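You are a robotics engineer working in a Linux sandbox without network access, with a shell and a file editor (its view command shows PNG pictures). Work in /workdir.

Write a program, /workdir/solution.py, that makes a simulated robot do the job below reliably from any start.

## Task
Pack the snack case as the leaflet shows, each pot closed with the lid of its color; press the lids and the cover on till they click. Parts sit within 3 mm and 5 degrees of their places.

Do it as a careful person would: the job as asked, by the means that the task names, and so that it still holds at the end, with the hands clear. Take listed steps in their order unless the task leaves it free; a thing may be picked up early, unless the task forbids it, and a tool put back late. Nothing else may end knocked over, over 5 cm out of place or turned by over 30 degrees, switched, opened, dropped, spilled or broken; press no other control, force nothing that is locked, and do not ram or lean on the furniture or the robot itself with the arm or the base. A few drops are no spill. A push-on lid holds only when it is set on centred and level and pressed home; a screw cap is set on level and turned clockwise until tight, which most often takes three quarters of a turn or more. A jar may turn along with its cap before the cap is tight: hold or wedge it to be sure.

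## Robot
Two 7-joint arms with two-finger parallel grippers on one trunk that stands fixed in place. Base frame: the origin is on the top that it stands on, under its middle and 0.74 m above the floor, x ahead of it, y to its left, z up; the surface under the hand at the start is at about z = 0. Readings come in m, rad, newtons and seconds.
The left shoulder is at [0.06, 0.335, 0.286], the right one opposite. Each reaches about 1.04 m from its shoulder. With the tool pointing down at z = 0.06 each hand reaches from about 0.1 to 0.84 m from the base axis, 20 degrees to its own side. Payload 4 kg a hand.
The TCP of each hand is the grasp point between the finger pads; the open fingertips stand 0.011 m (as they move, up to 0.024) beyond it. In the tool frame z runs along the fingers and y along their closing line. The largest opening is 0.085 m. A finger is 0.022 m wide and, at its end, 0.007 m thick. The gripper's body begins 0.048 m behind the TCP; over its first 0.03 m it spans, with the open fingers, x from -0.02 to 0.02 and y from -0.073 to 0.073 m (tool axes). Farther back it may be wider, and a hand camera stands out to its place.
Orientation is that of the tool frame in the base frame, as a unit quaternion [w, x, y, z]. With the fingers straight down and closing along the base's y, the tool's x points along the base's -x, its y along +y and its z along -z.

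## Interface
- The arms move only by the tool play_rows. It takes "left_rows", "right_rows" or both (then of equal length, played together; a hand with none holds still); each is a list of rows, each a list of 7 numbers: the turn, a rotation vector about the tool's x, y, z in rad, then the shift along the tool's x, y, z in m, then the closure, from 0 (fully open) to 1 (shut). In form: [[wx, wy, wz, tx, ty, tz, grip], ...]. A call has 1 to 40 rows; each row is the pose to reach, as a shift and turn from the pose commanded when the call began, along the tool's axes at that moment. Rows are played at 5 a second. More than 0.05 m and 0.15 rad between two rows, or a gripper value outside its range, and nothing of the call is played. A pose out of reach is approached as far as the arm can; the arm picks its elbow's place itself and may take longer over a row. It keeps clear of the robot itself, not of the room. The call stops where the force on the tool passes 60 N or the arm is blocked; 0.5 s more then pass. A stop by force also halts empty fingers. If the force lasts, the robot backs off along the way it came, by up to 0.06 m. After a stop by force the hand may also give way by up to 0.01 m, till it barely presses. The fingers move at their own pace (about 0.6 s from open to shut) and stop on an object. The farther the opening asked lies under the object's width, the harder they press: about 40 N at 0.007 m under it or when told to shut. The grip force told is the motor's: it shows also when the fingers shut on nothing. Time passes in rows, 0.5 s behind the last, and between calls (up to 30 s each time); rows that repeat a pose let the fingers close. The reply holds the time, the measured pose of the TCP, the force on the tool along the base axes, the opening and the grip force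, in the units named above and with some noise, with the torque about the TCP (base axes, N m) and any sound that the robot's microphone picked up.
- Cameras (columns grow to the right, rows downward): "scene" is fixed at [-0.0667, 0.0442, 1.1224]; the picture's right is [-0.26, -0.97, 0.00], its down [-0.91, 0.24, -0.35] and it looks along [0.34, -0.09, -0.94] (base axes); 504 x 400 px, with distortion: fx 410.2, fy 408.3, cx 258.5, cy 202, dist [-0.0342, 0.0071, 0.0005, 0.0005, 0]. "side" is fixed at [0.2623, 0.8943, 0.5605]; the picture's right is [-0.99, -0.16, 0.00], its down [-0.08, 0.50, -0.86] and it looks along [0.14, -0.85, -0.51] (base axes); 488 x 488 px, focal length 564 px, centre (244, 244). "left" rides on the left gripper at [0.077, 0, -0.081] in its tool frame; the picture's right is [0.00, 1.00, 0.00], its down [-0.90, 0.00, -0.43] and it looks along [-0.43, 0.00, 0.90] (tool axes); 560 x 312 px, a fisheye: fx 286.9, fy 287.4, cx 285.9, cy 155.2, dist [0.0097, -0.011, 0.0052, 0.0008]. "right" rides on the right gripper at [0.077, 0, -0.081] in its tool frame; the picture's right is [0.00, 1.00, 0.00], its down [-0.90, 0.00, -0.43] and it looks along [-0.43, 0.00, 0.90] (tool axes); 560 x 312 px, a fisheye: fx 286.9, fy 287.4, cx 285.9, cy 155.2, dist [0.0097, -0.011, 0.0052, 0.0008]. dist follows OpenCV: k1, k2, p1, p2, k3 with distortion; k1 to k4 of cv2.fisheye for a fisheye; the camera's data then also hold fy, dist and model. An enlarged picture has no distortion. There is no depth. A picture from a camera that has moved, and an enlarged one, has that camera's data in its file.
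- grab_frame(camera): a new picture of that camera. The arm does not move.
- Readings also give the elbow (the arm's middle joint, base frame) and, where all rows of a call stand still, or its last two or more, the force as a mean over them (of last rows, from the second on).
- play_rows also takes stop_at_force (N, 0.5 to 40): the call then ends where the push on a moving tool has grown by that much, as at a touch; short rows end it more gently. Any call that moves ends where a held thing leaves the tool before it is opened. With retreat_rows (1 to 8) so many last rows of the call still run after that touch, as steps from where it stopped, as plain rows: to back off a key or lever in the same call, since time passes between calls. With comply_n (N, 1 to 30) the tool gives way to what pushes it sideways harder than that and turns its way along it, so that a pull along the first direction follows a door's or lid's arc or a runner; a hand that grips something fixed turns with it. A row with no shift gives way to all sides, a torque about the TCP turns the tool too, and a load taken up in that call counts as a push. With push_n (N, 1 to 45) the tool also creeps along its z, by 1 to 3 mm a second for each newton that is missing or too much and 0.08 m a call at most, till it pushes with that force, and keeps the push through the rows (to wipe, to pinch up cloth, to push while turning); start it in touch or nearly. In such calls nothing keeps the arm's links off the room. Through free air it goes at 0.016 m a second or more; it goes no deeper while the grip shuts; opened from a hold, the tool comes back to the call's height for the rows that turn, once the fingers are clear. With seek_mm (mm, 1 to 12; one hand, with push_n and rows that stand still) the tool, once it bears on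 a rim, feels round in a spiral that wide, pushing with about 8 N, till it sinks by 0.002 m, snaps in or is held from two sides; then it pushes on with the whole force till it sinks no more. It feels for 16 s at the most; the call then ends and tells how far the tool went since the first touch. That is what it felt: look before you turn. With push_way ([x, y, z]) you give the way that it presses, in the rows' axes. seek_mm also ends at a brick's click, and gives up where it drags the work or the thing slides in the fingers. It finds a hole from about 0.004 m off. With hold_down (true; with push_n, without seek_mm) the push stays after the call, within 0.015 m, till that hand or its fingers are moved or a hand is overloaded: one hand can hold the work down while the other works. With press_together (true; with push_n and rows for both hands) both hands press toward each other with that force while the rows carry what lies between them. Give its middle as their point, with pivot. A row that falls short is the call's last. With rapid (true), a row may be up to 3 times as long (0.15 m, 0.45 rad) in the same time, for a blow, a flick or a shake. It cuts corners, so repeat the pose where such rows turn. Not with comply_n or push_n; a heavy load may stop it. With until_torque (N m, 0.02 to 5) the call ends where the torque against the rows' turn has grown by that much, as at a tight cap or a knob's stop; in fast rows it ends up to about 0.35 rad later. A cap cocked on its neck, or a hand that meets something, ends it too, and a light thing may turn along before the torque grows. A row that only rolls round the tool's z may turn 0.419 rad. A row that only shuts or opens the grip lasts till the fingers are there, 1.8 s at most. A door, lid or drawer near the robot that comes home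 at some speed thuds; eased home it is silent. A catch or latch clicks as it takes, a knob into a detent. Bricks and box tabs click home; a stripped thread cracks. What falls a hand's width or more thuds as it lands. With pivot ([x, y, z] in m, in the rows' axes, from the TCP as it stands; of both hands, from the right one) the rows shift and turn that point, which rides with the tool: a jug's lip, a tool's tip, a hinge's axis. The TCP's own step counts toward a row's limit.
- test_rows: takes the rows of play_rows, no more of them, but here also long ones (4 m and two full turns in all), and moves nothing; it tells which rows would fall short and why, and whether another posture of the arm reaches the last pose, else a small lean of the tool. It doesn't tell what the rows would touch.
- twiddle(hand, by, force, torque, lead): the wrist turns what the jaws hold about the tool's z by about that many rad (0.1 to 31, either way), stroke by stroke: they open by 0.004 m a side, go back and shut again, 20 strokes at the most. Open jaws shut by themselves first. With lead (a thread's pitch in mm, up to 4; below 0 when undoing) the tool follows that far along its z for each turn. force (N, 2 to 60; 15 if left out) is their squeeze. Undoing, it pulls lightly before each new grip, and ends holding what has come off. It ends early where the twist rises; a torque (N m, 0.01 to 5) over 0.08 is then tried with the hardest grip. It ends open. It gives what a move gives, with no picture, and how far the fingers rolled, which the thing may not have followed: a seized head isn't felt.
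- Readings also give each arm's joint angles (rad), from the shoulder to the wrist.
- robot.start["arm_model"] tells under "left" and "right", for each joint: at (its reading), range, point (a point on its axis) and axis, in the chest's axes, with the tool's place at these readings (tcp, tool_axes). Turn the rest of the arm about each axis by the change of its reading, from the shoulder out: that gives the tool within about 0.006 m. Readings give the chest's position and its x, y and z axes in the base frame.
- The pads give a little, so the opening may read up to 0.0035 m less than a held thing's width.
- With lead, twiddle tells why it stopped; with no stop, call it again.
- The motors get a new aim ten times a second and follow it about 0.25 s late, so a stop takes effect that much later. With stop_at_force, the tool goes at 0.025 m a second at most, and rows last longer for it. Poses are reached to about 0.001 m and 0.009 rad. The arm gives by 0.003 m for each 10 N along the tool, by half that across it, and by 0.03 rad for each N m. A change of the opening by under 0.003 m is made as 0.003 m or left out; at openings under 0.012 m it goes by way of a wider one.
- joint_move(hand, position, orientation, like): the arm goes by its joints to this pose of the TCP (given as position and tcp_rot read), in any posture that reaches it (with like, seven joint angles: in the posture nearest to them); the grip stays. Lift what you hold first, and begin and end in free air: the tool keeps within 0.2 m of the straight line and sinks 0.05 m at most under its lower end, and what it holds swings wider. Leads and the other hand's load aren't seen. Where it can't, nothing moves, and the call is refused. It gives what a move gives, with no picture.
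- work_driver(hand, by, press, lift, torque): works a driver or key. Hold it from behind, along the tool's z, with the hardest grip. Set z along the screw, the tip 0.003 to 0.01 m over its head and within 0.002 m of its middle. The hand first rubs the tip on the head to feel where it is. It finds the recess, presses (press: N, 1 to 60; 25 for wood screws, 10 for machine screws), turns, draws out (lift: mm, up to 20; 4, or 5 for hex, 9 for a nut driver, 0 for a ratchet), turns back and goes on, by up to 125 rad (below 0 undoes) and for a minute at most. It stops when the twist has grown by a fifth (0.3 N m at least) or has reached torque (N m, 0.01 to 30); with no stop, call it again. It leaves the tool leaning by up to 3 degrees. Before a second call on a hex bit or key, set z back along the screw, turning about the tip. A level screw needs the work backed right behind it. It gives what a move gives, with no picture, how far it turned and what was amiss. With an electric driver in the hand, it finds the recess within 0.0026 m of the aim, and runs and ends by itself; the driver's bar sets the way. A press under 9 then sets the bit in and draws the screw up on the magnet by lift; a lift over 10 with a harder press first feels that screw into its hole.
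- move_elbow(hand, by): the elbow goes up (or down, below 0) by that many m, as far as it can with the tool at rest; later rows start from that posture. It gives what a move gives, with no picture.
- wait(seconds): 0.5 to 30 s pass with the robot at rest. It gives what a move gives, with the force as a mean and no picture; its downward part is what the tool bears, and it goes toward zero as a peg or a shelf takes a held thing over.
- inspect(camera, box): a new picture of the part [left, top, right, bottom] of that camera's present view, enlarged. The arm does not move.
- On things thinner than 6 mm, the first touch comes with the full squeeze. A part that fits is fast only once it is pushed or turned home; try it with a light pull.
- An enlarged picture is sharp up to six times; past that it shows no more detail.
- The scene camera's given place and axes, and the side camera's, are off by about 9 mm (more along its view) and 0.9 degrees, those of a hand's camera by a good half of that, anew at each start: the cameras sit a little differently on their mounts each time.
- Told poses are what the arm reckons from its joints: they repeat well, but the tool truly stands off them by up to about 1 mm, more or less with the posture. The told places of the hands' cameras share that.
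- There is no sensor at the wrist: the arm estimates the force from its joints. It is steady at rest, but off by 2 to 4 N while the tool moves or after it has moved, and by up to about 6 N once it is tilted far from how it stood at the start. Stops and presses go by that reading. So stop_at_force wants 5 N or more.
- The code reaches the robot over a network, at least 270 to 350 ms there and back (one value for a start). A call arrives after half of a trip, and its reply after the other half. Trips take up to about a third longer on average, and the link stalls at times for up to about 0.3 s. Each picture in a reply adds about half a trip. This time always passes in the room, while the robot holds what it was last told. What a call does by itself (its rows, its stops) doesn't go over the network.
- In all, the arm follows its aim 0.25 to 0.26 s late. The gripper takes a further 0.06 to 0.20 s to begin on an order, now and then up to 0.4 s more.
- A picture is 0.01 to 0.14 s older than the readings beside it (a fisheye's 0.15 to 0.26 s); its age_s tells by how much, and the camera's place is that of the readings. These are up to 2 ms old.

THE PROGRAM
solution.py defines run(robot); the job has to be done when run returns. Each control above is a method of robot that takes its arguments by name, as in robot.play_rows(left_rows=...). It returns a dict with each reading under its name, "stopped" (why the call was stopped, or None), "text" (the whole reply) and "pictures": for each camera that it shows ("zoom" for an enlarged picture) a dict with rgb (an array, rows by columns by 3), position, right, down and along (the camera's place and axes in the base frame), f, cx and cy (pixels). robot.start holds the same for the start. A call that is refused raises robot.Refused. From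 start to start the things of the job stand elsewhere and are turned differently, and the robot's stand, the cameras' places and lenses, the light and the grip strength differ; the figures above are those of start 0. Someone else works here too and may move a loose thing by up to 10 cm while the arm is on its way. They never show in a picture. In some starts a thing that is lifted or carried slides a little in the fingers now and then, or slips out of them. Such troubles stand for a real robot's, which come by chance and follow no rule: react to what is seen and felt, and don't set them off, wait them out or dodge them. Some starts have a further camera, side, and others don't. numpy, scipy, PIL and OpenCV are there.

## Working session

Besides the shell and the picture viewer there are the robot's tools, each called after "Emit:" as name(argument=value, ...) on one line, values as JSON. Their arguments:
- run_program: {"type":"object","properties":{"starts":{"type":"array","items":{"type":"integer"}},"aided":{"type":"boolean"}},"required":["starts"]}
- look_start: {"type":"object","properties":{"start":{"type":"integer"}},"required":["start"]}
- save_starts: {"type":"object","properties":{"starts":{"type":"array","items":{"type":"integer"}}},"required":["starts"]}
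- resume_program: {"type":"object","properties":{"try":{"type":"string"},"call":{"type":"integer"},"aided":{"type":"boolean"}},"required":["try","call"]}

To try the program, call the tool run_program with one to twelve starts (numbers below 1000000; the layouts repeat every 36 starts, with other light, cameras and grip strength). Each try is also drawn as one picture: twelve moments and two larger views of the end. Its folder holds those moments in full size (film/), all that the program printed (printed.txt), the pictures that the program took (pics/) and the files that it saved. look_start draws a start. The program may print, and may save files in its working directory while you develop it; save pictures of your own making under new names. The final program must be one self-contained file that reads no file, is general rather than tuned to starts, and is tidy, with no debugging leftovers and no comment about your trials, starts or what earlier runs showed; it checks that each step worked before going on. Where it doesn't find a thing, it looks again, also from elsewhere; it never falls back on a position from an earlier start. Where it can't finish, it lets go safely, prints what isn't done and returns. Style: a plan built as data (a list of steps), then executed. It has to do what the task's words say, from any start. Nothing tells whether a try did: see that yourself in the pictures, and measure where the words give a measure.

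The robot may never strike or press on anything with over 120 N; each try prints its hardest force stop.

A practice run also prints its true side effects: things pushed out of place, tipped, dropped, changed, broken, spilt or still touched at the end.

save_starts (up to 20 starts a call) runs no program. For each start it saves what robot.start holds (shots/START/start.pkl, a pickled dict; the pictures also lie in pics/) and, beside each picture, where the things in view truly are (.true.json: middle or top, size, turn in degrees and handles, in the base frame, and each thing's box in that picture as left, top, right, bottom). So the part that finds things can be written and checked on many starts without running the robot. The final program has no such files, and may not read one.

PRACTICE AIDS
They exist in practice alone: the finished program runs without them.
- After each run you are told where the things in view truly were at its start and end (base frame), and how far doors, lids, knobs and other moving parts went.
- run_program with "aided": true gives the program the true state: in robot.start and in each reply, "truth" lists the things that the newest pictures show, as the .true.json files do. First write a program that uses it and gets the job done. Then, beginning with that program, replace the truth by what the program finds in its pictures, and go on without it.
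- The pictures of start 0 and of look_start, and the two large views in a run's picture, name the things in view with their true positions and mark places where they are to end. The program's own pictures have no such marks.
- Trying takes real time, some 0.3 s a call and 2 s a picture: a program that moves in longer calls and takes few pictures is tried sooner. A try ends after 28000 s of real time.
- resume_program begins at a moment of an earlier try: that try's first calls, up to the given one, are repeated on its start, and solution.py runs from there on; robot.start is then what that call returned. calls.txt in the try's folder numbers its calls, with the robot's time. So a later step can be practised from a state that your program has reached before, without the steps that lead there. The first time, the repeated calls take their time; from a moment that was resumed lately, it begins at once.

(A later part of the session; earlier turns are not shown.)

```bash
cd /workdir; wc -l src/*.py; ls dev runs | head -100; cat dev/build.sh
```

```text
  180 src/a_base.py
  553 src/b_vision.py
  355 src/c_arm.py
  194 src/d_grasp.py
  233 src/e_scene.py
  466 src/f_job.py
 1981 total
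dev:
a.py
aid1.py
aid2.py
build.sh
cache.py
cal.pkl
calls.py
col.py
data.py
dr.py
dump.py
e.py
e1.py
e2.py
e3.py
e4.py
e5.py
ed.py
fall.py
fin.py
grip.py
hook.py
k1.py
l1.py
lay.py
leaf.py
m2.py
mk.sh
mk2.sh
mlib.py
mont.py
q1.py
q2.py
r1.py
r2.py
r3.py
rp.py
s1.py
s2.py
s3.py
s4.py
s5.py
s6.py
show.sh
slides.py
sq.py
st.py
t_plan.py
truth.py
tw.py
v2.py
v3.py
v4.py
v5.py
v6.py
v7.py
v8.py
v9.py
view
vt.py
x1.py
x2.py

runs:
003_start0
004_start0
005_start0
006_start0
007_start0
008_start0
009_start0
010_start1
010_start3
010_start4
010_start5
010_start6
010_start7
011_start1
011_start4
012_start1
013_start1
013_start10
013_start11
013_start3
013_start4
013_start5
013_start6
013_start7
013_start8
013_start9
014_start0
015_start0
015_start3
015_start4
015_start9
016_start1
016_start12
016_start13
016_start3
#!/bin/bash
# build.sh dev|final
cd /workdir; F="src/a_base.py src/b_vision.py src/c_arm.py src/d_grasp.py src/e_scene.py src/f_job.py"
if [ "$1" = final ]; then cat $F > solution.py; else cat $F dev/tw.py dev/hook.py > solution.py; fi
python3 -m py_compile solution.py && wc -l solution.py
```

```bash
cd /workdir; cat src/a_base.py; cat src/b_vision.py
```

```text
"""Pack the snack case as its leaflet shows.

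The plan is a list of steps.  For each step a part is found by its colours, measured
by fitting its outline in the hand cameras, gripped, measured again in the fingers,
set into its seat by feel, and checked in a last picture.

Poses are 4 x 4 matrices in the base frame.  A thing's origin is the middle of its
underside, with x along its long side.  Lengths are in metres, angles in radians.
"""
import contextlib
import functools
import itertools
import math
from dataclasses import dataclass

import cv2
import numpy as np
from scipy import ndimage
from scipy.spatial.transform import Rotation

# ---------------------------------------------------------------------------------
# The things and the plan
# ---------------------------------------------------------------------------------


@dataclass(frozen=True)
class Thing:
    name: str
    kind: str
    size: tuple
    colour: str
    rounding: float = 0.0   # of its edges


CASE = Thing("snack case", "case", (0.246, 0.166, 0.056), "teal", 0.001)
TRAYS = [Thing("snack tray", "tray", (0.28, 0.28, 0.012), "white", 0.002),
         Thing("divider tray", "tray", (0.28, 0.32, 0.012), "white", 0.002)]
LEAFLET = Thing("leaflet", "leaflet", (0.42, 0.153, 0.265), "white")
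COVER = Thing("cover", "cover", (0.253, 0.173, 0.030), "teal", 0.003)
LONG_DIVIDER = Thing("long divider", "divider", (0.238, 0.003, 0.042), "orange")
SHORT_DIVIDERS = [Thing(f"{order} short divider", "divider", (0.158, 0.003, 0.042), "orange")
                  for order in ("first", "second")]
POTS = {colour: Thing(f"{colour} pot", "pot", (0.042, 0.042, 0.036), colour)
        for colour in ("blue", "yellow", "red")}
LIDS = {colour: Thing(f"{colour} lid", "lid", (0.049, 0.049, 0.011), colour) for colour in POTS}
OAT_BITE = Thing("oat bite pack", "pack", (0.054, 0.030, 0.020), "brown", 0.0025)
CRACKERS = Thing("cracker pack", "pack", (0.046, 0.042, 0.030), "green", 0.0025)
RAISINS = Thing("raisin box", "pack", (0.050, 0.036, 0.022), "purple", 0.0006)
DIVIDERS = [LONG_DIVIDER, *SHORT_DIVIDERS]
SMALL_THINGS = [*POTS.values(), *LIDS.values(), OAT_BITE, CRACKERS, RAISINS]

WALL = 0.003
FLOOR = 0.006        # inside of the case
TRAY_FLOOR = 0.005
RACK_FLOOR = 0.009
CELL = 0.08         # from one short divider to the other
COLUMN, ROW = 0.0804, 0.0404    # from the middle of the case to the middles of the cells
LID_SEAT = 0.029     # underside of a closed lid over the underside of its pot
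COVER_SEAT = 0.048   # underside of the closed cover over the underside of the case
LOOSE = 0.002        # a lid or the cover lies this much higher before it clicks
HANDLE = (0.060, 0.016, 0.018)


@dataclass(frozen=True)
class Step:
    """Put a thing on its support: x runs to the robot's right, y away from the label."""
    thing: Thing
    support: Thing
    seat: tuple
    turn: float = 0.0
    clicks: bool = False


PLAN = [
    Step(LONG_DIVIDER, CASE, (0, 0, FLOOR)),
    Step(SHORT_DIVIDERS[0], CASE, (-CELL / 2, 0, FLOOR), math.pi / 2),
    Step(SHORT_DIVIDERS[1], CASE, (CELL / 2, 0, FLOOR), math.pi / 2),
    Step(POTS["blue"], CASE, (COLUMN, ROW, FLOOR)),
    Step(POTS["yellow"], CASE, (0, -ROW, FLOOR)),
    Step(POTS["red"], CASE, (-COLUMN, ROW, FLOOR)),
    Step(LIDS["blue"], POTS["blue"], (0, 0, LID_SEAT), clicks=True),
    Step(LIDS["yellow"], POTS["yellow"], (0, 0, LID_SEAT), clicks=True),
    Step(LIDS["red"], POTS["red"], (0, 0, LID_SEAT), clicks=True),
    Step(OAT_BITE, CASE, (COLUMN, -ROW, FLOOR)),
    Step(CRACKERS, CASE, (0, ROW, FLOOR)),
    Step(RAISINS, CASE, (-COLUMN, -ROW, FLOOR)),
    Step(COVER, CASE, (0, 0, COVER_SEAT), clicks=True),
]


class Setback(Exception):
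    """A move or a check went wrong; the step may be tried again."""


# ---------------------------------------------------------------------------------
# Poses
# ---------------------------------------------------------------------------------

UP = np.array([0.0, 0.0, 1.0])


def pose(position=(0, 0, 0), turn=(0, 0, 0)):
    """A pose from a position and a rotation vector."""
    matrix = np.eye(4)
    matrix[:3, :3] = cv2.Rodrigues(np.asarray(turn, float))[0]
    matrix[:3, 3] = position
    return matrix


def upright(position, yaw=0.0):
    return pose(position, (0, 0, yaw))


def tool_pose(position, yaw=0.0, lean=0.0):
    """Fingers down, the camera trailing the heading `yaw`; a lean over 0 raises the camera."""
    return upright(position, yaw) @ pose(turn=(0, math.pi + lean, 0))


def tool_angles(tool):
    """The yaw and lean of a tool pose."""
    return math.atan2(-tool[0, 1], tool[1, 1]), math.atan2(tool[2, 0], -tool[2, 2])


def shifted(matrix, shift):
    return pose(shift) @ matrix


def inverse(matrix):
    return np.linalg.inv(matrix)


def apply(matrix, points):
    """Points moved by a pose, or by each of a stack of poses."""
    return np.asarray(points) @ np.swapaxes(matrix[..., :3, :3], -1, -2) + matrix[..., None, :3, 3]


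def yaw_of(matrix):
    return math.atan2(matrix[1, 0], matrix[0, 0])


def tilt_of(matrix):
    return math.acos(np.clip(matrix[2, 2], -1, 1))


def is_upright(matrix):
    return tilt_of(matrix) < 0.01


def turn_of(matrix):
    return Rotation.from_matrix(matrix[:3, :3]).as_rotvec()


def wrap(angle, period=2 * math.pi):
    return (angle + period / 2) % period - period / 2


def distance(one, other):
    """The level distance between two poses."""
    return float(np.linalg.norm(one[:2, 3] - other[:2, 3]))


def same_pose(one, other, shift, turn):
    between = inverse(one) @ other
    return np.linalg.norm(between[:3, 3]) < shift and np.linalg.norm(turn_of(between)) < turn


def turn_between(one, other):
    """The shortest turn from one unit vector to another."""
    return unit(np.cross(one, other)) * math.acos(np.clip(np.dot(one, other), -1, 1))


def turned(matrix, turn, pivot):
    """A pose turned about a point, both given in its own frame."""
    return matrix @ pose(pivot, turn) @ pose(-np.asarray(pivot))


def unit(vectors):
    return vectors / np.maximum(np.linalg.norm(vectors, axis=-1, keepdims=True), 1e-12)


# ---------------------------------------------------------------------------------
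# Pictures
# ---------------------------------------------------------------------------------

# hue and its half range in degrees, least saturation
COLOURS = {"teal": (176, 20, 0.20), "orange": (27, 12, 0.50), "red": (0, 14, 0.30),
           "yellow": (51, 11, 0.36), "blue": (215, 17, 0.20), "purple": (285, 30, 0.18),
           "brown": (23, 9, 0.42), "green": (100, 36, 0.12)}
WHITE_LEVEL = 0.72


def ramp(values, edge, width):
    """Rises from 0 to 1 around an edge."""
    return np.clip((values - edge) / width + 0.5, 0, 1)


def likeness(rgb, colour):
    """How much each pixel of a white-balanced picture is of a colour, from 0 to 1."""
    hue, saturation, value = np.moveaxis(cv2.cvtColor(rgb, cv2.COLOR_RGB2HSV), -1, 0)
    if colour == "white":
        return ramp(-saturation, -0.13, 0.06) * ramp(value, 0.42, 0.15)
    middle, half_range, least = COLOURS[colour]
    return (ramp(-np.abs(wrap(hue - middle, 360)), -half_range, half_range / 2)
            * ramp(saturation, least, 0.12) * ramp(value, 0.11, 0.06))


def white_balance(pictures):
    """The gains that make the pale, bright things in a camera's pictures white."""
    pixels = np.vstack([picture["rgb"][::3, ::3].reshape(-1, 3) for picture in pictures]) / 255
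    paleness = pixels.min(1) / np.maximum(pixels.max(1), 1e-3)
    bright = pixels.min(1) > np.quantile(pixels.min(1), 0.8)
    return WHITE_LEVEL / np.median(pixels[bright & (paleness >= np.median(paleness[bright]))], axis=0)


def camera_pose(picture):
    axes = np.transpose([picture[key] for key in ("right", "down", "along", "position")])
    return np.vstack([axes, [0, 0, 0, 1]])


class View:
    """A hand camera's picture, with the blocks (pose, half sizes) that stood in its sight."""

    def __init__(self, picture, mount, gains, blocks):
        self.camera = camera_pose(picture) @ mount
        self.focal = np.array([picture["f"], picture.get("fy", picture["f"])])
        self.centre = np.array([picture["cx"], picture["cy"]]) - 0.5
        self.fisheye = picture["dist"] if picture.get("model") == "fisheye" else None
        self.rgb = np.float32(np.minimum(picture["rgb"] * gains / 255, 1))
        self.blocks = blocks

    @property
    def eye(self):
        return self.camera[:3, 3]

    def project(self, points):
        rays = (points - self.eye) @ self.camera[:3, :3]
        if self.fisheye is None:
            return rays[..., :2] / np.maximum(rays[..., 2:], 1e-6) * self.focal + self.centre
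        angle = np.minimum(np.arctan2(np.linalg.norm(rays[..., :2], axis=-1), rays[..., 2]), 1.4)
        radius = angle * np.polyval([*self.fisheye[::-1], 1], angle ** 2)
        return unit(rays[..., :2]) * radius[..., None] * self.focal + self.centre

    def colours(self, points):
        """The colours at which a grid of points is seen."""
        return cv2.remap(self.rgb, np.float32(self.project(points)), None, cv2.INTER_LINEAR,
                         borderMode=cv2.BORDER_REPLICATE)

    def sees(self, points, blocks=()):
        """Which points lie in the picture with no block before them."""
        pixels = self.project(points)
        seen = np.all((pixels > 4) & (pixels < np.array(self.rgb.shape[1::-1]) - 5), axis=-1)
        for where, half in [*self.blocks, *blocks]:
            eye = (self.eye - where[:3, 3]) @ where[:3, :3]
            rays = (points[seen] - self.eye) @ where[:3, :3] + 1e-12
            sides = np.array([(-half - eye) / rays, (half - eye) / rays])
            enter, leave = sides.min(0).max(-1), sides.max(0).min(-1)
            seen[seen] = (enter > leave) | (leave < 0) | (enter > 0.985)
        return seen


def finger_blocks(tool, opening):
    """The fingers and their links."""
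    inner, tip = opening / 2, tip_reach(opening)
    links = [((inner + 0.007, tip), (inner + 0.007, tip - 0.04), 0.012, 0.0075),
             ((inner + 0.006, tip - 0.038), (0.075, -0.076), 0.013, 0.009),
             ((inner + 0.007, tip - 0.04), (0.014, -0.08), 0.019, 0.007)]
    blocks = []
    for (start, end, half_x, half_y), side in itertools.product(links, (-1, 1)):
        start, end = (np.array([0, side * y, z]) for y, z in (start, end))
        where = pose((start + end) / 2, (-math.atan2(*(end - start)[1:]), 0, 0))
        blocks.append((tool @ where, np.array([half_x, half_y, np.linalg.norm(end - start) / 2])))
    return blocks


def body_blocks(tool):
    """A hand's body and its camera."""
    return [(tool @ pose((0, 0, -0.19)), np.array([0.045, 0.045, 0.14])),
            (tool @ pose((0.07, 0, -0.12)), np.array([0.035, 0.05, 0.05]))]


def parts_of(thing):
    """The boxes that a thing is made of: the middle and the half sizes of each."""
    half_x, half_y, half_z = np.array(thing.size) / 2
    if thing.kind in ("case", "tray"):
        wall = WALL / 2 if thing.kind == "case" else WALL
        return [part for side in (-1, 1) for part in (
            ((0, side * (half_y - wall), half_z), (half_x, wall, half_z)),
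            ((side * (half_x - wall), 0, half_z), (wall, half_y, half_z)))]
    if thing.kind == "cover":
        return [((0, 0, 2 * half_z - HANDLE[2] / 2), np.array(HANDLE) / 2)]
    return [((0, 0, half_z), (half_x, half_y, half_z))]


def blocks_of(thing, where):
    """What hides other things; the cover is clear but for its handle."""
    if thing.kind == "leaflet":
        return [(where @ pose((0, 0, thing.size[2] / 2), (math.atan2(*thing.size[:0:-1]), 0, 0)),
                 np.array([thing.size[0], math.hypot(*thing.size[1:]), 0.004]) / 2)]
    if is_round(thing):
        half = np.array(thing.size) / 2 * (0.93, 0.4, 1)
        return [(where @ upright((0, 0, half[2]), turn), half) for turn in np.arange(4) * math.pi / 4]
    return [(where @ pose(middle), np.array(half)) for middle, half in parts_of(thing)]


# ---------------------------------------------------------------------------------
# Outlines
# ---------------------------------------------------------------------------------

# Round things by their sections (radius, height), and the inner edges of their rims.
SECTIONS = {"pot": [(0, 0), (0.019, 0), (0.0211, 0.036), (0, 0.036)],
            "lid": [(0, 0), (0.0245, 0), (0.0246, 0.0101), (0.0232, 0.011), (0, 0.011)]}
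INNER_RIMS = {"pot": (0.0194, 0.036, 1), "lid": (0.0215, 0, -1)}
CASE_CORNER = 0.008
GRAZING = 0.3   # glossy faces seen at a flatter angle mirror what lies behind them


def is_round(thing):
    return thing.kind in SECTIONS


def box_edges(where, half, rounding, margin=0.0):
    """Points along a box's edges, each with its tangent and the normals of its two faces."""
    for axis, *signs in itertools.product(range(3), (-1, 1), (-1, 1)):
        tangent, *normals = np.roll(np.eye(3), -axis, axis=0) * np.array([1, *signs])[:, None]
        span = half[axis] - 2 * rounding - margin
        count = int(np.clip(span / 0.001, 1, 30 + 60 * span))
        for share in (2 * np.arange(count) + 1) / count - 1:
            point = sum(normals) * (half - rounding) + share * span * tangent
            yield [apply(where, [point])[0], *(np.array([tangent, *normals]) @ where[:3, :3].T)]


@functools.lru_cache(maxsize=None)
def edges_of(thing):
    """Points on a thing's edges, their tangents, and the normals of the faces that meet there."""
    half = np.array(thing.size) / 2
    edges = []
    if is_round(thing):
        section = np.array([(radius, 0, height) for radius, height in SECTIONS[thing.kind]])
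        normals = unit(np.cross((0, 1, 0), np.diff(section, axis=0)))
        radius, height, facing = INNER_RIMS[thing.kind]
        corners = [*zip(section[1:-1], normals[:-1], normals[1:]), ((radius, 0, height), facing * UP, facing * UP)]
        for (point, one, other), turn in itertools.product(corners, np.arange(48) * math.pi / 24):
            edges.append(apply(upright((0, 0, 0), turn), [point, (0, 1, 0), one, other]))
    elif thing.kind == "case":
        rim = [(point, tangent, one + other - UP) for point, tangent, one, other
               in box_edges(pose(UP * half[2]), half, thing.rounding, CASE_CORNER) if (one + other)[2] > 0]
        edges = [[point, tangent, UP, out] for point, tangent, out in rim]
        edges += [[point - out * (WALL - 2 * thing.rounding), tangent, UP, -out] for point, tangent, out in rim]
    elif thing.kind == "tray":
        edges = list(box_edges(pose(UP * half[2]), half, thing.rounding))
    else:
        edges = list(box_edges(*blocks_of(thing, np.eye(4))[0], thing.rounding))
    return np.swapaxes(edges, 0, 1)


def outline(thing, where, eye):
    """The edge points that face the eye, their tangents and outward ways, which of them are on
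    the contour, and on which side a top face lies (1 outward, -1 inward, 0 on neither)."""
    points, *ways = edges_of(thing)
    points = apply(where, points)
    tangents, one, other = np.array(ways) @ where[:3, :3].T
< truncated lines 362-467 >
...t = grid[np.argmax(scores - 0.015 * np.sum(grid ** 2, axis=1))]
    return best


def fit(thing, views, guess, spread, blocks=(), axes=np.eye(3), riders=()):
    """Fit a thing's outline to views, shifting and turning it about `axes` by about `spread` at most."""
    spread = np.array(spread, float)
    motions = (np.kron(np.eye(2), axes) * spread)[:, spread > 0]
    pivot = middle_of(thing, guess)
    widest = spread[:3].max() + spread[3:].max() * max(thing.size) / 2
    amounts, where = np.zeros(motions.shape[1]), guess
    for stage, reach in enumerate((widest + 0.002, 0.002 + widest / 5, 0.002)):
        edges = joined(trace(view, part, where @ place, reach, blocks)
                       for view in views for part, place in [(thing, np.eye(4)), *riders])
        if edges is None:
            return Sighting(guess, 0.0, 0)
        slopes = edges.slopes(middle_of(thing, where)) @ motions
        change = best_on_grid(edges, slopes, reach) if stage == 0 else np.zeros_like(amounts)
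        for width in np.array([1.0, 0.8, 0.6, 0.5]) * max(reach / 6, 0.0008):
            offsets, suits = edges.match(slopes @ change, width)
            weighted = slopes.T * edges.certainty(suits, width)
            change = np.linalg.solve(weighted @ slopes + np.eye(len(change)), weighted @ offsets - amounts)
        amounts = amounts + change
        motion = motions @ amounts
        where = pose(pivot + motion[:3], motion[3:]) @ shifted(guess, -pivot)
    suits = edges.match(slopes @ change, 0.0006)[1]
    thirds = np.digitize(apply(inverse(where), edges.points)[:, 0] / thing.size[0], (-1 / 6, 1 / 6))
    weakest = min([suits[thirds == third].mean() for third in range(3) if np.sum(thirds == third) > 12] + [1])
    return Sighting(where, (suits.mean() + min(weakest, suits.mean())) / 2, len(suits))


def refit(thing, view, guess, spread, blocks, axes=np.eye(3), riders=()):
    """Fit a thing close to where it is expected, unless a pose farther off suits clearly better."""
    near = fit(thing, [view], guess, np.array(spread) * min(1, 0.0025 / max(spread[:3])), blocks, axes, riders)
    far = fit(thing, [view], guess, spread, blocks, axes, riders)
    if thing.kind == "pack" and print_match(thing, [view], far.where) < print_match(thing, [view], near.where) - 0.15:
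        return near
    return far if far.score > near.score + 0.04 else near


def calibrate(views, case):
    """How a camera really sits on its hand, from its views of the case; the views are put right."""
    told = [view.camera for view in views]
    spread = np.array([0.02, 0.02, 0.1] + [0.005] * 3 + [0.01] * 3)
    amounts, where = np.zeros(9), case
    for width in (0.008, 0.006, 0.004, 0.003, 0.002, 0.0015, 0.001, 0.0007, 0.0007):
        normal, side = np.diag(spread ** -2.0), -amounts / spread ** 2
        for view in views:
            edges = trace(view, CASE, where, 3 * width)
            if edges is not None:
                offsets, suits = edges.match(np.zeros(len(edges.points)), width)
                slopes = np.c_[edges.slopes(where[:3, 3])[:, [0, 1, 5]],
                               -edges.slopes(view.eye) @ np.kron(np.eye(2), view.camera[:3, :3])]
                weighted = slopes.T * edges.certainty(suits ** 2, width)
                normal, side = normal + weighted @ slopes, side + weighted @ offsets
        amounts = amounts + np.linalg.solve(normal, side)
        where = shifted(case @ upright((0, 0, 0), amounts[2]), (*amounts[:2], 0))
        mount = pose(amounts[3:6], amounts[6:])
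        for view, camera in zip(views, told):
            view.camera = camera @ mount
    return mount, where


# ---------------------------------------------------------------------------------
# Finding
# ---------------------------------------------------------------------------------

POST_BLOCKS = [(pose((-0.008, 0, 0.093)), np.array([0.086, 0.024, 0.013])),
               (pose((0, 0, 0.025)), np.array([0.04, 0.04, 0.025]))]
MAP_STEP = 0.005
MAP = np.stack(np.meshgrid(np.arange(-0.2, 0.75, MAP_STEP), np.arange(-0.8, 0.8, MAP_STEP), [0.0]), -1)[:, :, 0]


def outside(thing, where, points):
    """How far points lie outside a thing's footprint; below 0 within it."""
    level = upright(where[:3, 3], yaw_of(where))
    return (np.abs(apply(inverse(level), points)[..., :2]) - np.array(thing.size[:2]) / 2).max(-1)


def floor_at(world, point):
    """The height of the table or the tray under a point."""
    return TRAY_FLOOR * any(outside(tray, world[tray], [point])[0] < 0 for tray in TRAYS if tray in world)


def resting_heights(thing, world, point):
    """The heights at which a thing may stand at a point."""
    if thing.kind in ("case", "tray"):
        return [0.0]
    if outside(CASE, world[CASE], [point])[0] < 0:
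        return {"lid": [FLOOR, FLOOR + LID_SEAT + LOOSE], "cover": [COVER_SEAT + LOOSE]}.get(thing.kind, [FLOOR])
    return [RACK_FLOOR if thing.kind == "divider" else floor_at(world, point)]


def blocks_in(world, *but):
    return POST_BLOCKS + [block for thing, where in world.items() if thing not in but and thing.kind != "tray"
                          for block in blocks_of(thing, where)]


def colour_map(thing, views, world, lift):
    """For each place so high over the table, how well the views agree that it has a thing's colour."""
    points = MAP + UP * (lift + {"cover": 0.028, "tray": 0.008}.get(thing.kind, 0.7 * thing.size[2] + 0.003))
    blocks = blocks_in(world, thing)
    votes, sight = np.zeros(MAP.shape[:2]), np.full(MAP.shape[:2], 1e-6)
    for view in views:
        weight = view.sees(points, blocks) / np.sum((points - view.eye) ** 2, axis=-1)
        votes += weight * likeness(view.colours(points), thing.colour)
        sight += weight
    for other, where in world.items():
        if thing is COVER and other is CASE:
            votes[outside(other, where, MAP) < 0.06] = 0
        elif other.kind == "divider" and thing.colour in ("brown", "orange"):
            votes[outside(other, where, MAP) < (0.025 if where[2, 3] > FLOOR + 0.001 else 0.004)] = 0
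        elif other.kind not in ("case", "cover", "pot") and (other.kind == "tray") == (thing.kind == "tray"):
            votes[outside(other, where, MAP) < 0.008] = 0
    return votes / sight


def colour_spots(thing, views, world, area, lift=0.0):
    """Sightings within an area of the map where a patch of colour has the thing's shape, the best first."""
    share = colour_map(thing, views, world, lift)
    half = np.maximum(HANDLE[:2] if thing.kind == "cover" else thing.size[:2], 0.012) / 2
    span = math.ceil((np.linalg.norm(half) + 0.015) / MAP_STEP)
    cells = np.stack(np.meshgrid(*[np.arange(-span, span + 1) * MAP_STEP] * 2, [0.0]), -1)[:, :, 0]
    count = 1 if thing.kind in (*SECTIONS, "pack") else round(half[0] / 0.002)
    yaws = np.arange(count) * math.pi / count - math.pi
    matches = []
    for yaw in yaws:
        beyond = (np.abs(apply(upright((0, 0, 0), -yaw), cells)[..., :2]) - half).max(-1)
        within = ramp(-beyond, 0, MAP_STEP)
        around = (beyond > MAP_STEP) & (beyond < 3 * MAP_STEP)
        matches.append(cv2.filter2D(share, -1, within / within.sum() - 0.5 * around / around.sum(),
                                    borderType=cv2.BORDER_CONSTANT))
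    best, turned = np.max(matches, axis=0) * area, yaws[np.argmax(matches, axis=0)]
    peaks = (best == ndimage.maximum_filter(best, 7)) & (best > 0.02)
    order = np.argsort(-best[peaks])[:6 if thing.kind == "pack" else 3]
    return [Sighting(upright(spot + UP * lift, yaw), match, 0)
            for spot, yaw, match in zip(MAP[peaks][order], turned[peaks][order], best[peaks][order])]


def print_match(pack, views, where):
    """How well the lightness of a pack's top follows its print, from -1 to 1: a band along -y, the name, a plain head."""
    rows = np.linspace(-0.44, 0.44, 23)
    pattern = np.interp(rows, (-0.29, -0.21, -0.12, 0.0, 0.12), (1.4, -0.6, 0.7, 0.7, -1.0))
    pattern = (pattern - pattern.mean()) / pattern.std() * (-1 if pack is CRACKERS else 1)
    points = apply(where, np.stack(np.meshgrid(np.linspace(-0.36, 0.36, 12), rows, [1.0]), -1)[:, :, 0] * pack.size)
    patches = [cv2.cvtColor(view.colours(points), cv2.COLOR_RGB2Lab)[..., 0] for view in views
               if view.sees(points).mean() > 0.7 and unit(view.eye - where[:3, 3]) @ where[:3, 2] > GRAZING]
    return max([np.mean(pattern * patch.mean(1)) / math.hypot(patch.std(), 3.0) for patch in patches] or [0])


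def read_print(pack, views, sighting):
    """Turn a pack's pose to suit its print; without its print it scores nothing."""
    ways = [sighting.where @ upright((0, 0, 0), turn) for turn in (0, math.pi)]
    matches = [print_match(pack, views, where) for where in ways]
    return Sighting(ways[np.argmax(matches)], sighting.score * ramp(max(matches), 0.4, 0.4), sighting.points)


def candidates(thing, views, world, area=True):
    """Upright poses in which the views might show a thing, the best first."""
    blocks = blocks_in(world, thing)
    turns = np.arange(6) * math.pi / 6 if thing.kind == "pack" else [0.0]
    turn_spread = 0 if is_round(thing) else 0.3 if thing.kind in ("pack", "cover") else 0.06
    found = []
    for spot, turn in itertools.product(colour_spots(thing, views, world, area), turns):
        place = spot.where[:3, 3]
        near = sorted((view for view in views if view.sees(place[None] + UP * 0.05, blocks)[0]),
                      key=lambda view: np.linalg.norm(view.eye - place))[:4]
        for height in resting_heights(thing, world, place):
            sighting = fit(thing, near, spot.where @ upright(UP * height, turn), (0.02, 0.02, 0, 0, 0, turn_spread), blocks)
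            found.append(read_print(thing, near, sighting) if thing.kind == "pack" else sighting)
    return sorted(found, key=lambda sighting: -sighting.score)


# ---------------------------------------------------------------------------------
# Things that may have fallen over
# ---------------------------------------------------------------------------------

UNSEEN_PRINT = 0.62     # a face that matches a pack's print less well is not its top


def corners_of(thing, where):
    return apply(where, np.array(list(itertools.product((-0.5, 0.5), (-0.5, 0.5), (0, 1)))) * thing.size)


def attitudes(thing, yaw):
    """Turns that come near to each way in which a thing may lie, but for half turns."""
    faces, yaws, (roll, pitch) = np.diag((1, 1, 0)) * math.pi / 2, np.arange(6) * math.pi / 6, (0.52, 0.52)
    if thing.kind == "divider":
        faces, yaws, pitch = faces[::2], [0], 0.15
    elif thing.kind == "cover":
        faces, roll, pitch = faces[2:], 0.25, 0.25
    slants = [(0, 0, 0), (roll, 0, 0), (-roll, 0, 0), (0, pitch, 0), (0, -pitch, 0)]
    found = []
    for slant, face, turn in itertools.product(slants, faces, yaws):
        attitude = upright((0, 0, 0), yaw + turn) @ pose(turn=slant) @ pose(turn=face)
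        if not (is_round(thing) and any(abs(attitude[:3, 2] @ other[:3, 2]) > 0.97 for other in found)):
            found.append(attitude)
    return found


def fit_freely(thing, views, guess, shift, blocks):
    """Fit a thing's outline with all its shifts and turns."""
    turn = min(18 * shift, 0.25)
    swing = turn * min(1, 0.065 / (HANDLE if thing is COVER else thing.size)[0])
    return fit(thing, views, guess, (shift, shift, shift, turn, swing, swing), blocks, guess[:3, :3])


def rim_match(thing, views, where, blocks):
    """How well the inner rim of a pot or a lid shows."""
    edges = joined(trace(view, thing, where, 0.002, blocks) for view in views)
    if edges is None:
        return 0.0
    on_rim = np.isclose(np.linalg.norm(apply(inverse(where), edges.points)[:, :2], axis=1), INNER_RIMS[thing.kind][0])
    return edges.match(np.zeros(len(on_rim)), 0.0006)[1][on_rim].sum() / max(on_rim.sum(), 10)


def notch_contrast(divider, view, where):
    """How clearly the notches show: in the long divider's upper edge, in a short one's lower edge."""
    places, heights = ((-CELL / 2, CELL / 2), (0.027, 0.038)) if divider is LONG_DIVIDER else ((0,), (0.004, 0.015))
    face = math.copysign(divider.size[1] / 2, apply(inverse(where), [view.eye])[0, 1])
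    lines = apply(where, [[(x + aside, face, z) for aside in np.linspace(-0.006, 0.006, 13)]
                          for x in places for z in np.linspace(*heights, 5)])
    lab = cv2.cvtColor(view.colours(lines), cv2.COLOR_RGB2Lab).mean(0)
    return np.linalg.norm(lab - np.median(lab, axis=0), axis=1).max() * view.sees(lines).mean()


def right_way_round(thing, views, sighting, blocks):
    """Of a sighting and its half turns, the one that the rim, the print or the notches bear out."""
    def evidence(way):
        if is_round(thing):
            return way.score + rim_match(thing, views, way.where, blocks) / 2
        if thing.kind == "pack":
            return print_match(thing, views, way.where) or UNSEEN_PRINT
        return sum(notch_contrast(thing, view, way.where) for view in views) * (1 + 2 * (way.where[2, 2] > 0.9))

    half_turns = math.pi * np.eye(3)[:{"pack": 3, "cover": 0}.get(thing.kind, 1)]
    ways = [sighting] + [fit_freely(thing, views, turned(sighting.where, turn, UP * thing.size[2] / 2),
                                    0.004 if is_round(thing) else 0.001, blocks) for turn in half_turns]
    return max(ways, key=evidence) if len(ways) > 1 else sighting


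def levelled(thing, views, where, world):
    """The pose set upright, and down on what it stands on, if it is nearly so."""
    if tilt_of(where) > 0.1:
        return where
    x, y, z = middle_of(thing, where) - UP * thing.size[2] / 2
    height = min(resting_heights(thing, world, (x, y, 0)), key=lambda height: abs(height - z))
    where = upright((x, y, height if abs(height - z) < 0.004 else z), yaw_of(where))
    return fit(thing, views, where, (0.002, 0.002, 0, 0, 0, 0.02), blocks_in(world, thing)).where


def lying_anyhow(thing, views, world, spots, heights, hints=()):
    """The best sighting of a thing that lies in any way near one of the spots, its lowest point at one of the heights."""
    def worth(sighting):
        return sighting.score * min(1, sighting.points / 100)

    blocks, found = blocks_in(world, thing), list(hints)
    for spot, height in itertools.product(spots, heights):
        for attitude in attitudes(thing, yaw_of(spot)):
            corners = corners_of(thing, attitude)
            guess = shifted(attitude, (*(spot[:2, 3] - corners.mean(0)[:2]), height - corners[:, 2].min()))
            found.append(fit_freely(thing, views, guess, 0.014, blocks))
    for count, shift in ((16, 0.008), (8, 0.004), (4, 0.002)):
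        found = sorted(found, key=worth)[-count:]
        found += [fit_freely(thing, views, sighting.where, shift, blocks) for sighting in found]
    best = right_way_round(thing, views, max(found, key=worth), blocks)
    return Sighting(levelled(thing, views, best.where, world), worth(best), best.points)
```

```bash
cd /workdir; sed -n 178,292p src/b_vision.py
```

```text
    the contour, and on which side a top face lies (1 outward, -1 inward, 0 on neither)."""
    points, *ways = edges_of(thing)
    points = apply(where, points)
    tangents, one, other = np.array(ways) @ where[:3, :3].T
    rays = unit(points - eye)
    facing = np.array([-np.sum(normals * rays, axis=1) for normals in (one, other)])
    contour = facing.min(0) < 0
    outward = unit(np.cross(tangents, rays))
    outward *= np.where(np.sum(outward * (one + other), axis=1) < 0, -1, 1)[:, None]
    points = points + thing.rounding * np.where(contour[:, None], outward, unit(one + other))
    shown = (facing.max(0) > GRAZING) & (np.abs(np.sum(tangents * rays, axis=1)) < 0.95)
    if thing is CASE:   # its rim is a smooth bead without creases
        shown &= contour
    top = np.maximum(one[:, 2], other[:, 2]) > 0.9
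    top_side = top * np.sign(-np.sum(outward * np.where(one[:, 2:] > other[:, 2:], other, one), axis=1))
    return [table[shown] for table in (points, tangents, outward, contour, top_side)]


@dataclass
class Trace:
    """The edges that pictures show across the points of an outline."""
    points: np.ndarray
    outward: np.ndarray
    pixel: np.ndarray       # the size of a pixel at each point
    offsets: np.ndarray     # of the likeliest edges, for each point
    weights: np.ndarray

    def slopes(self, pivot):
        """How far each point moves outward for a shift and a turn about the pivot."""
        return np.c_[self.outward, np.cross(self.points - pivot, self.outward)]

    def match(self, moves, width):
        """The offset of the edge that suits each point once it has moved, and how well."""
        widths = np.maximum(width, self.pixel)[:, None]
        suits = self.weights * np.exp(-0.5 * ((self.offsets - moves[:, None]) / widths) ** 2)
        best = suits.argmax(1)[:, None]
        return np.take_along_axis(self.offsets, best, 1)[:, 0], suits.max(1)

    def certainty(self, suits, width):
        """The weights of matches; neighbours share their errors, so each counts for little."""
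        return 0.2 * suits / (0.0002 ** 2 + (self.pixel / 2) ** 2 + (width / 4) ** 2)


def trace(view, thing, where, reach, blocks=()):
    """Look for edges within `reach` of a thing's outline."""
    tables = outline(thing, where, view.eye)
    seen = view.sees(tables[0], blocks)
    if seen.sum() < 6:
        return None
    points, tangents, outward, contour, top_side = (table[seen] for table in tables)
    pixel = np.linalg.norm(points - view.eye, axis=1) / view.focal[0]
    step = np.maximum(pixel, reach / 30)
    count = math.ceil(reach / np.median(step)) + 5
    offsets = step[:, None] * np.arange(-count, count + 1)
    lines = points[:, None] + offsets[..., None] * outward[:, None]
    rgb = sum(view.colours(lines + (tap * pixel[:, None] * tangents)[:, None]) for tap in (-1.5, 0, 1.5)) / 3
    lab = cv2.cvtColor(rgb, cv2.COLOR_RGB2Lab)
    contrast = np.linalg.norm(lab[:, 2:] - lab[:, :-2], axis=-1)
    before, middle, after = contrast[:, 1:-3], contrast[:, 2:-2], contrast[:, 3:-1]
    peak = (middle > before) & (middle >= after)
    offsets = offsets[:, 3:-3] + step[:, None] * (after - before) / np.maximum(2 * (2 * middle - before - after), 1e-6)
    own = likeness(rgb, thing.colour)
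    inside, outside = np.maximum(own[:, :-6], own[:, 1:-5]), np.minimum(own[:, 5:-1], own[:, 6:])
    if thing.kind == "pack":
        kinship = np.where(contour[:, None], 0.7 - 0.5 * outside, 0.4)
    else:
        kinship = 0.35 + contour[:, None] * (0.65 * inside * (1 - outside) - 0.25 * outside * (1 - inside))
    if thing.kind in ("case", "divider"):   # their narrow tops catch the light
        lighter = np.tanh((lab[:, 4:-2, 0] - lab[:, 2:-4, 0]) / 3) * top_side[:, None]
        kinship = np.maximum(kinship + 0.25 * lighter * (1 - inside * (1 - outside)), 0.05)
    weights = peak * kinship * middle ** 2 / (middle ** 2 + 5.0 ** 2)
    best = np.argsort(-weights, axis=1)[:, :6]
    return Trace(points, outward, pixel, *(np.take_along_axis(table, best, 1) for table in (offsets, weights)))


def joined(traces):
    traces = [vars(one).values() for one in traces if one is not None]
    return Trace(*map(np.concatenate, zip(*traces))) if traces else None


# ---------------------------------------------------------------------------------
# Fitting
# ---------------------------------------------------------------------------------


@dataclass
class Sighting:
    where: np.ndarray
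    score: float    # the share of the outline that the pictures bear out
    points: int     # of the outline that were in sight


def middle_of(thing, where):
    return apply(where, [UP * thing.size[2] / 2])[0]


def best_on_grid(edges, slopes, reach):
    """The amounts (-1 to 1) of the free motions that bring most points onto an edge."""
    step = max(reach / 9, 0.0008)
    counts = np.minimum(np.abs(slopes).max(0) / step, 9).round().astype(int)
    moves = np.arange(-40, 41) * step / 2
    table = np.array([edges.match(np.full(len(slopes), move), step * 0.8)[1] for move in moves])
    best = np.zeros(len(counts))
    for varied in [range(4)] if len(counts) < 5 else [range(3), range(3, 6), range(3)]:
        grid = np.array(list(itertools.product(*[
            np.arange(-count, count + 1) / max(count, 1) if index in varied else [best[index]]
            for index, count in enumerate(counts)])))
        places = np.clip(np.rint(grid @ slopes.T / step * 2).astype(int) + 40, 0, 80)
        scores = table[places, np.arange(len(slopes))].mean(1)
        best = grid[np.argmax(scores - 0.015 * np.sum(grid ** 2, axis=1))]
    return best


def fit(thing, views, guess, spread, blocks=(), axes=np.eye(3), riders=()):
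    """Fit a thing's outline to views, shifting and turning it about `axes` by about `spread` at most."""
```

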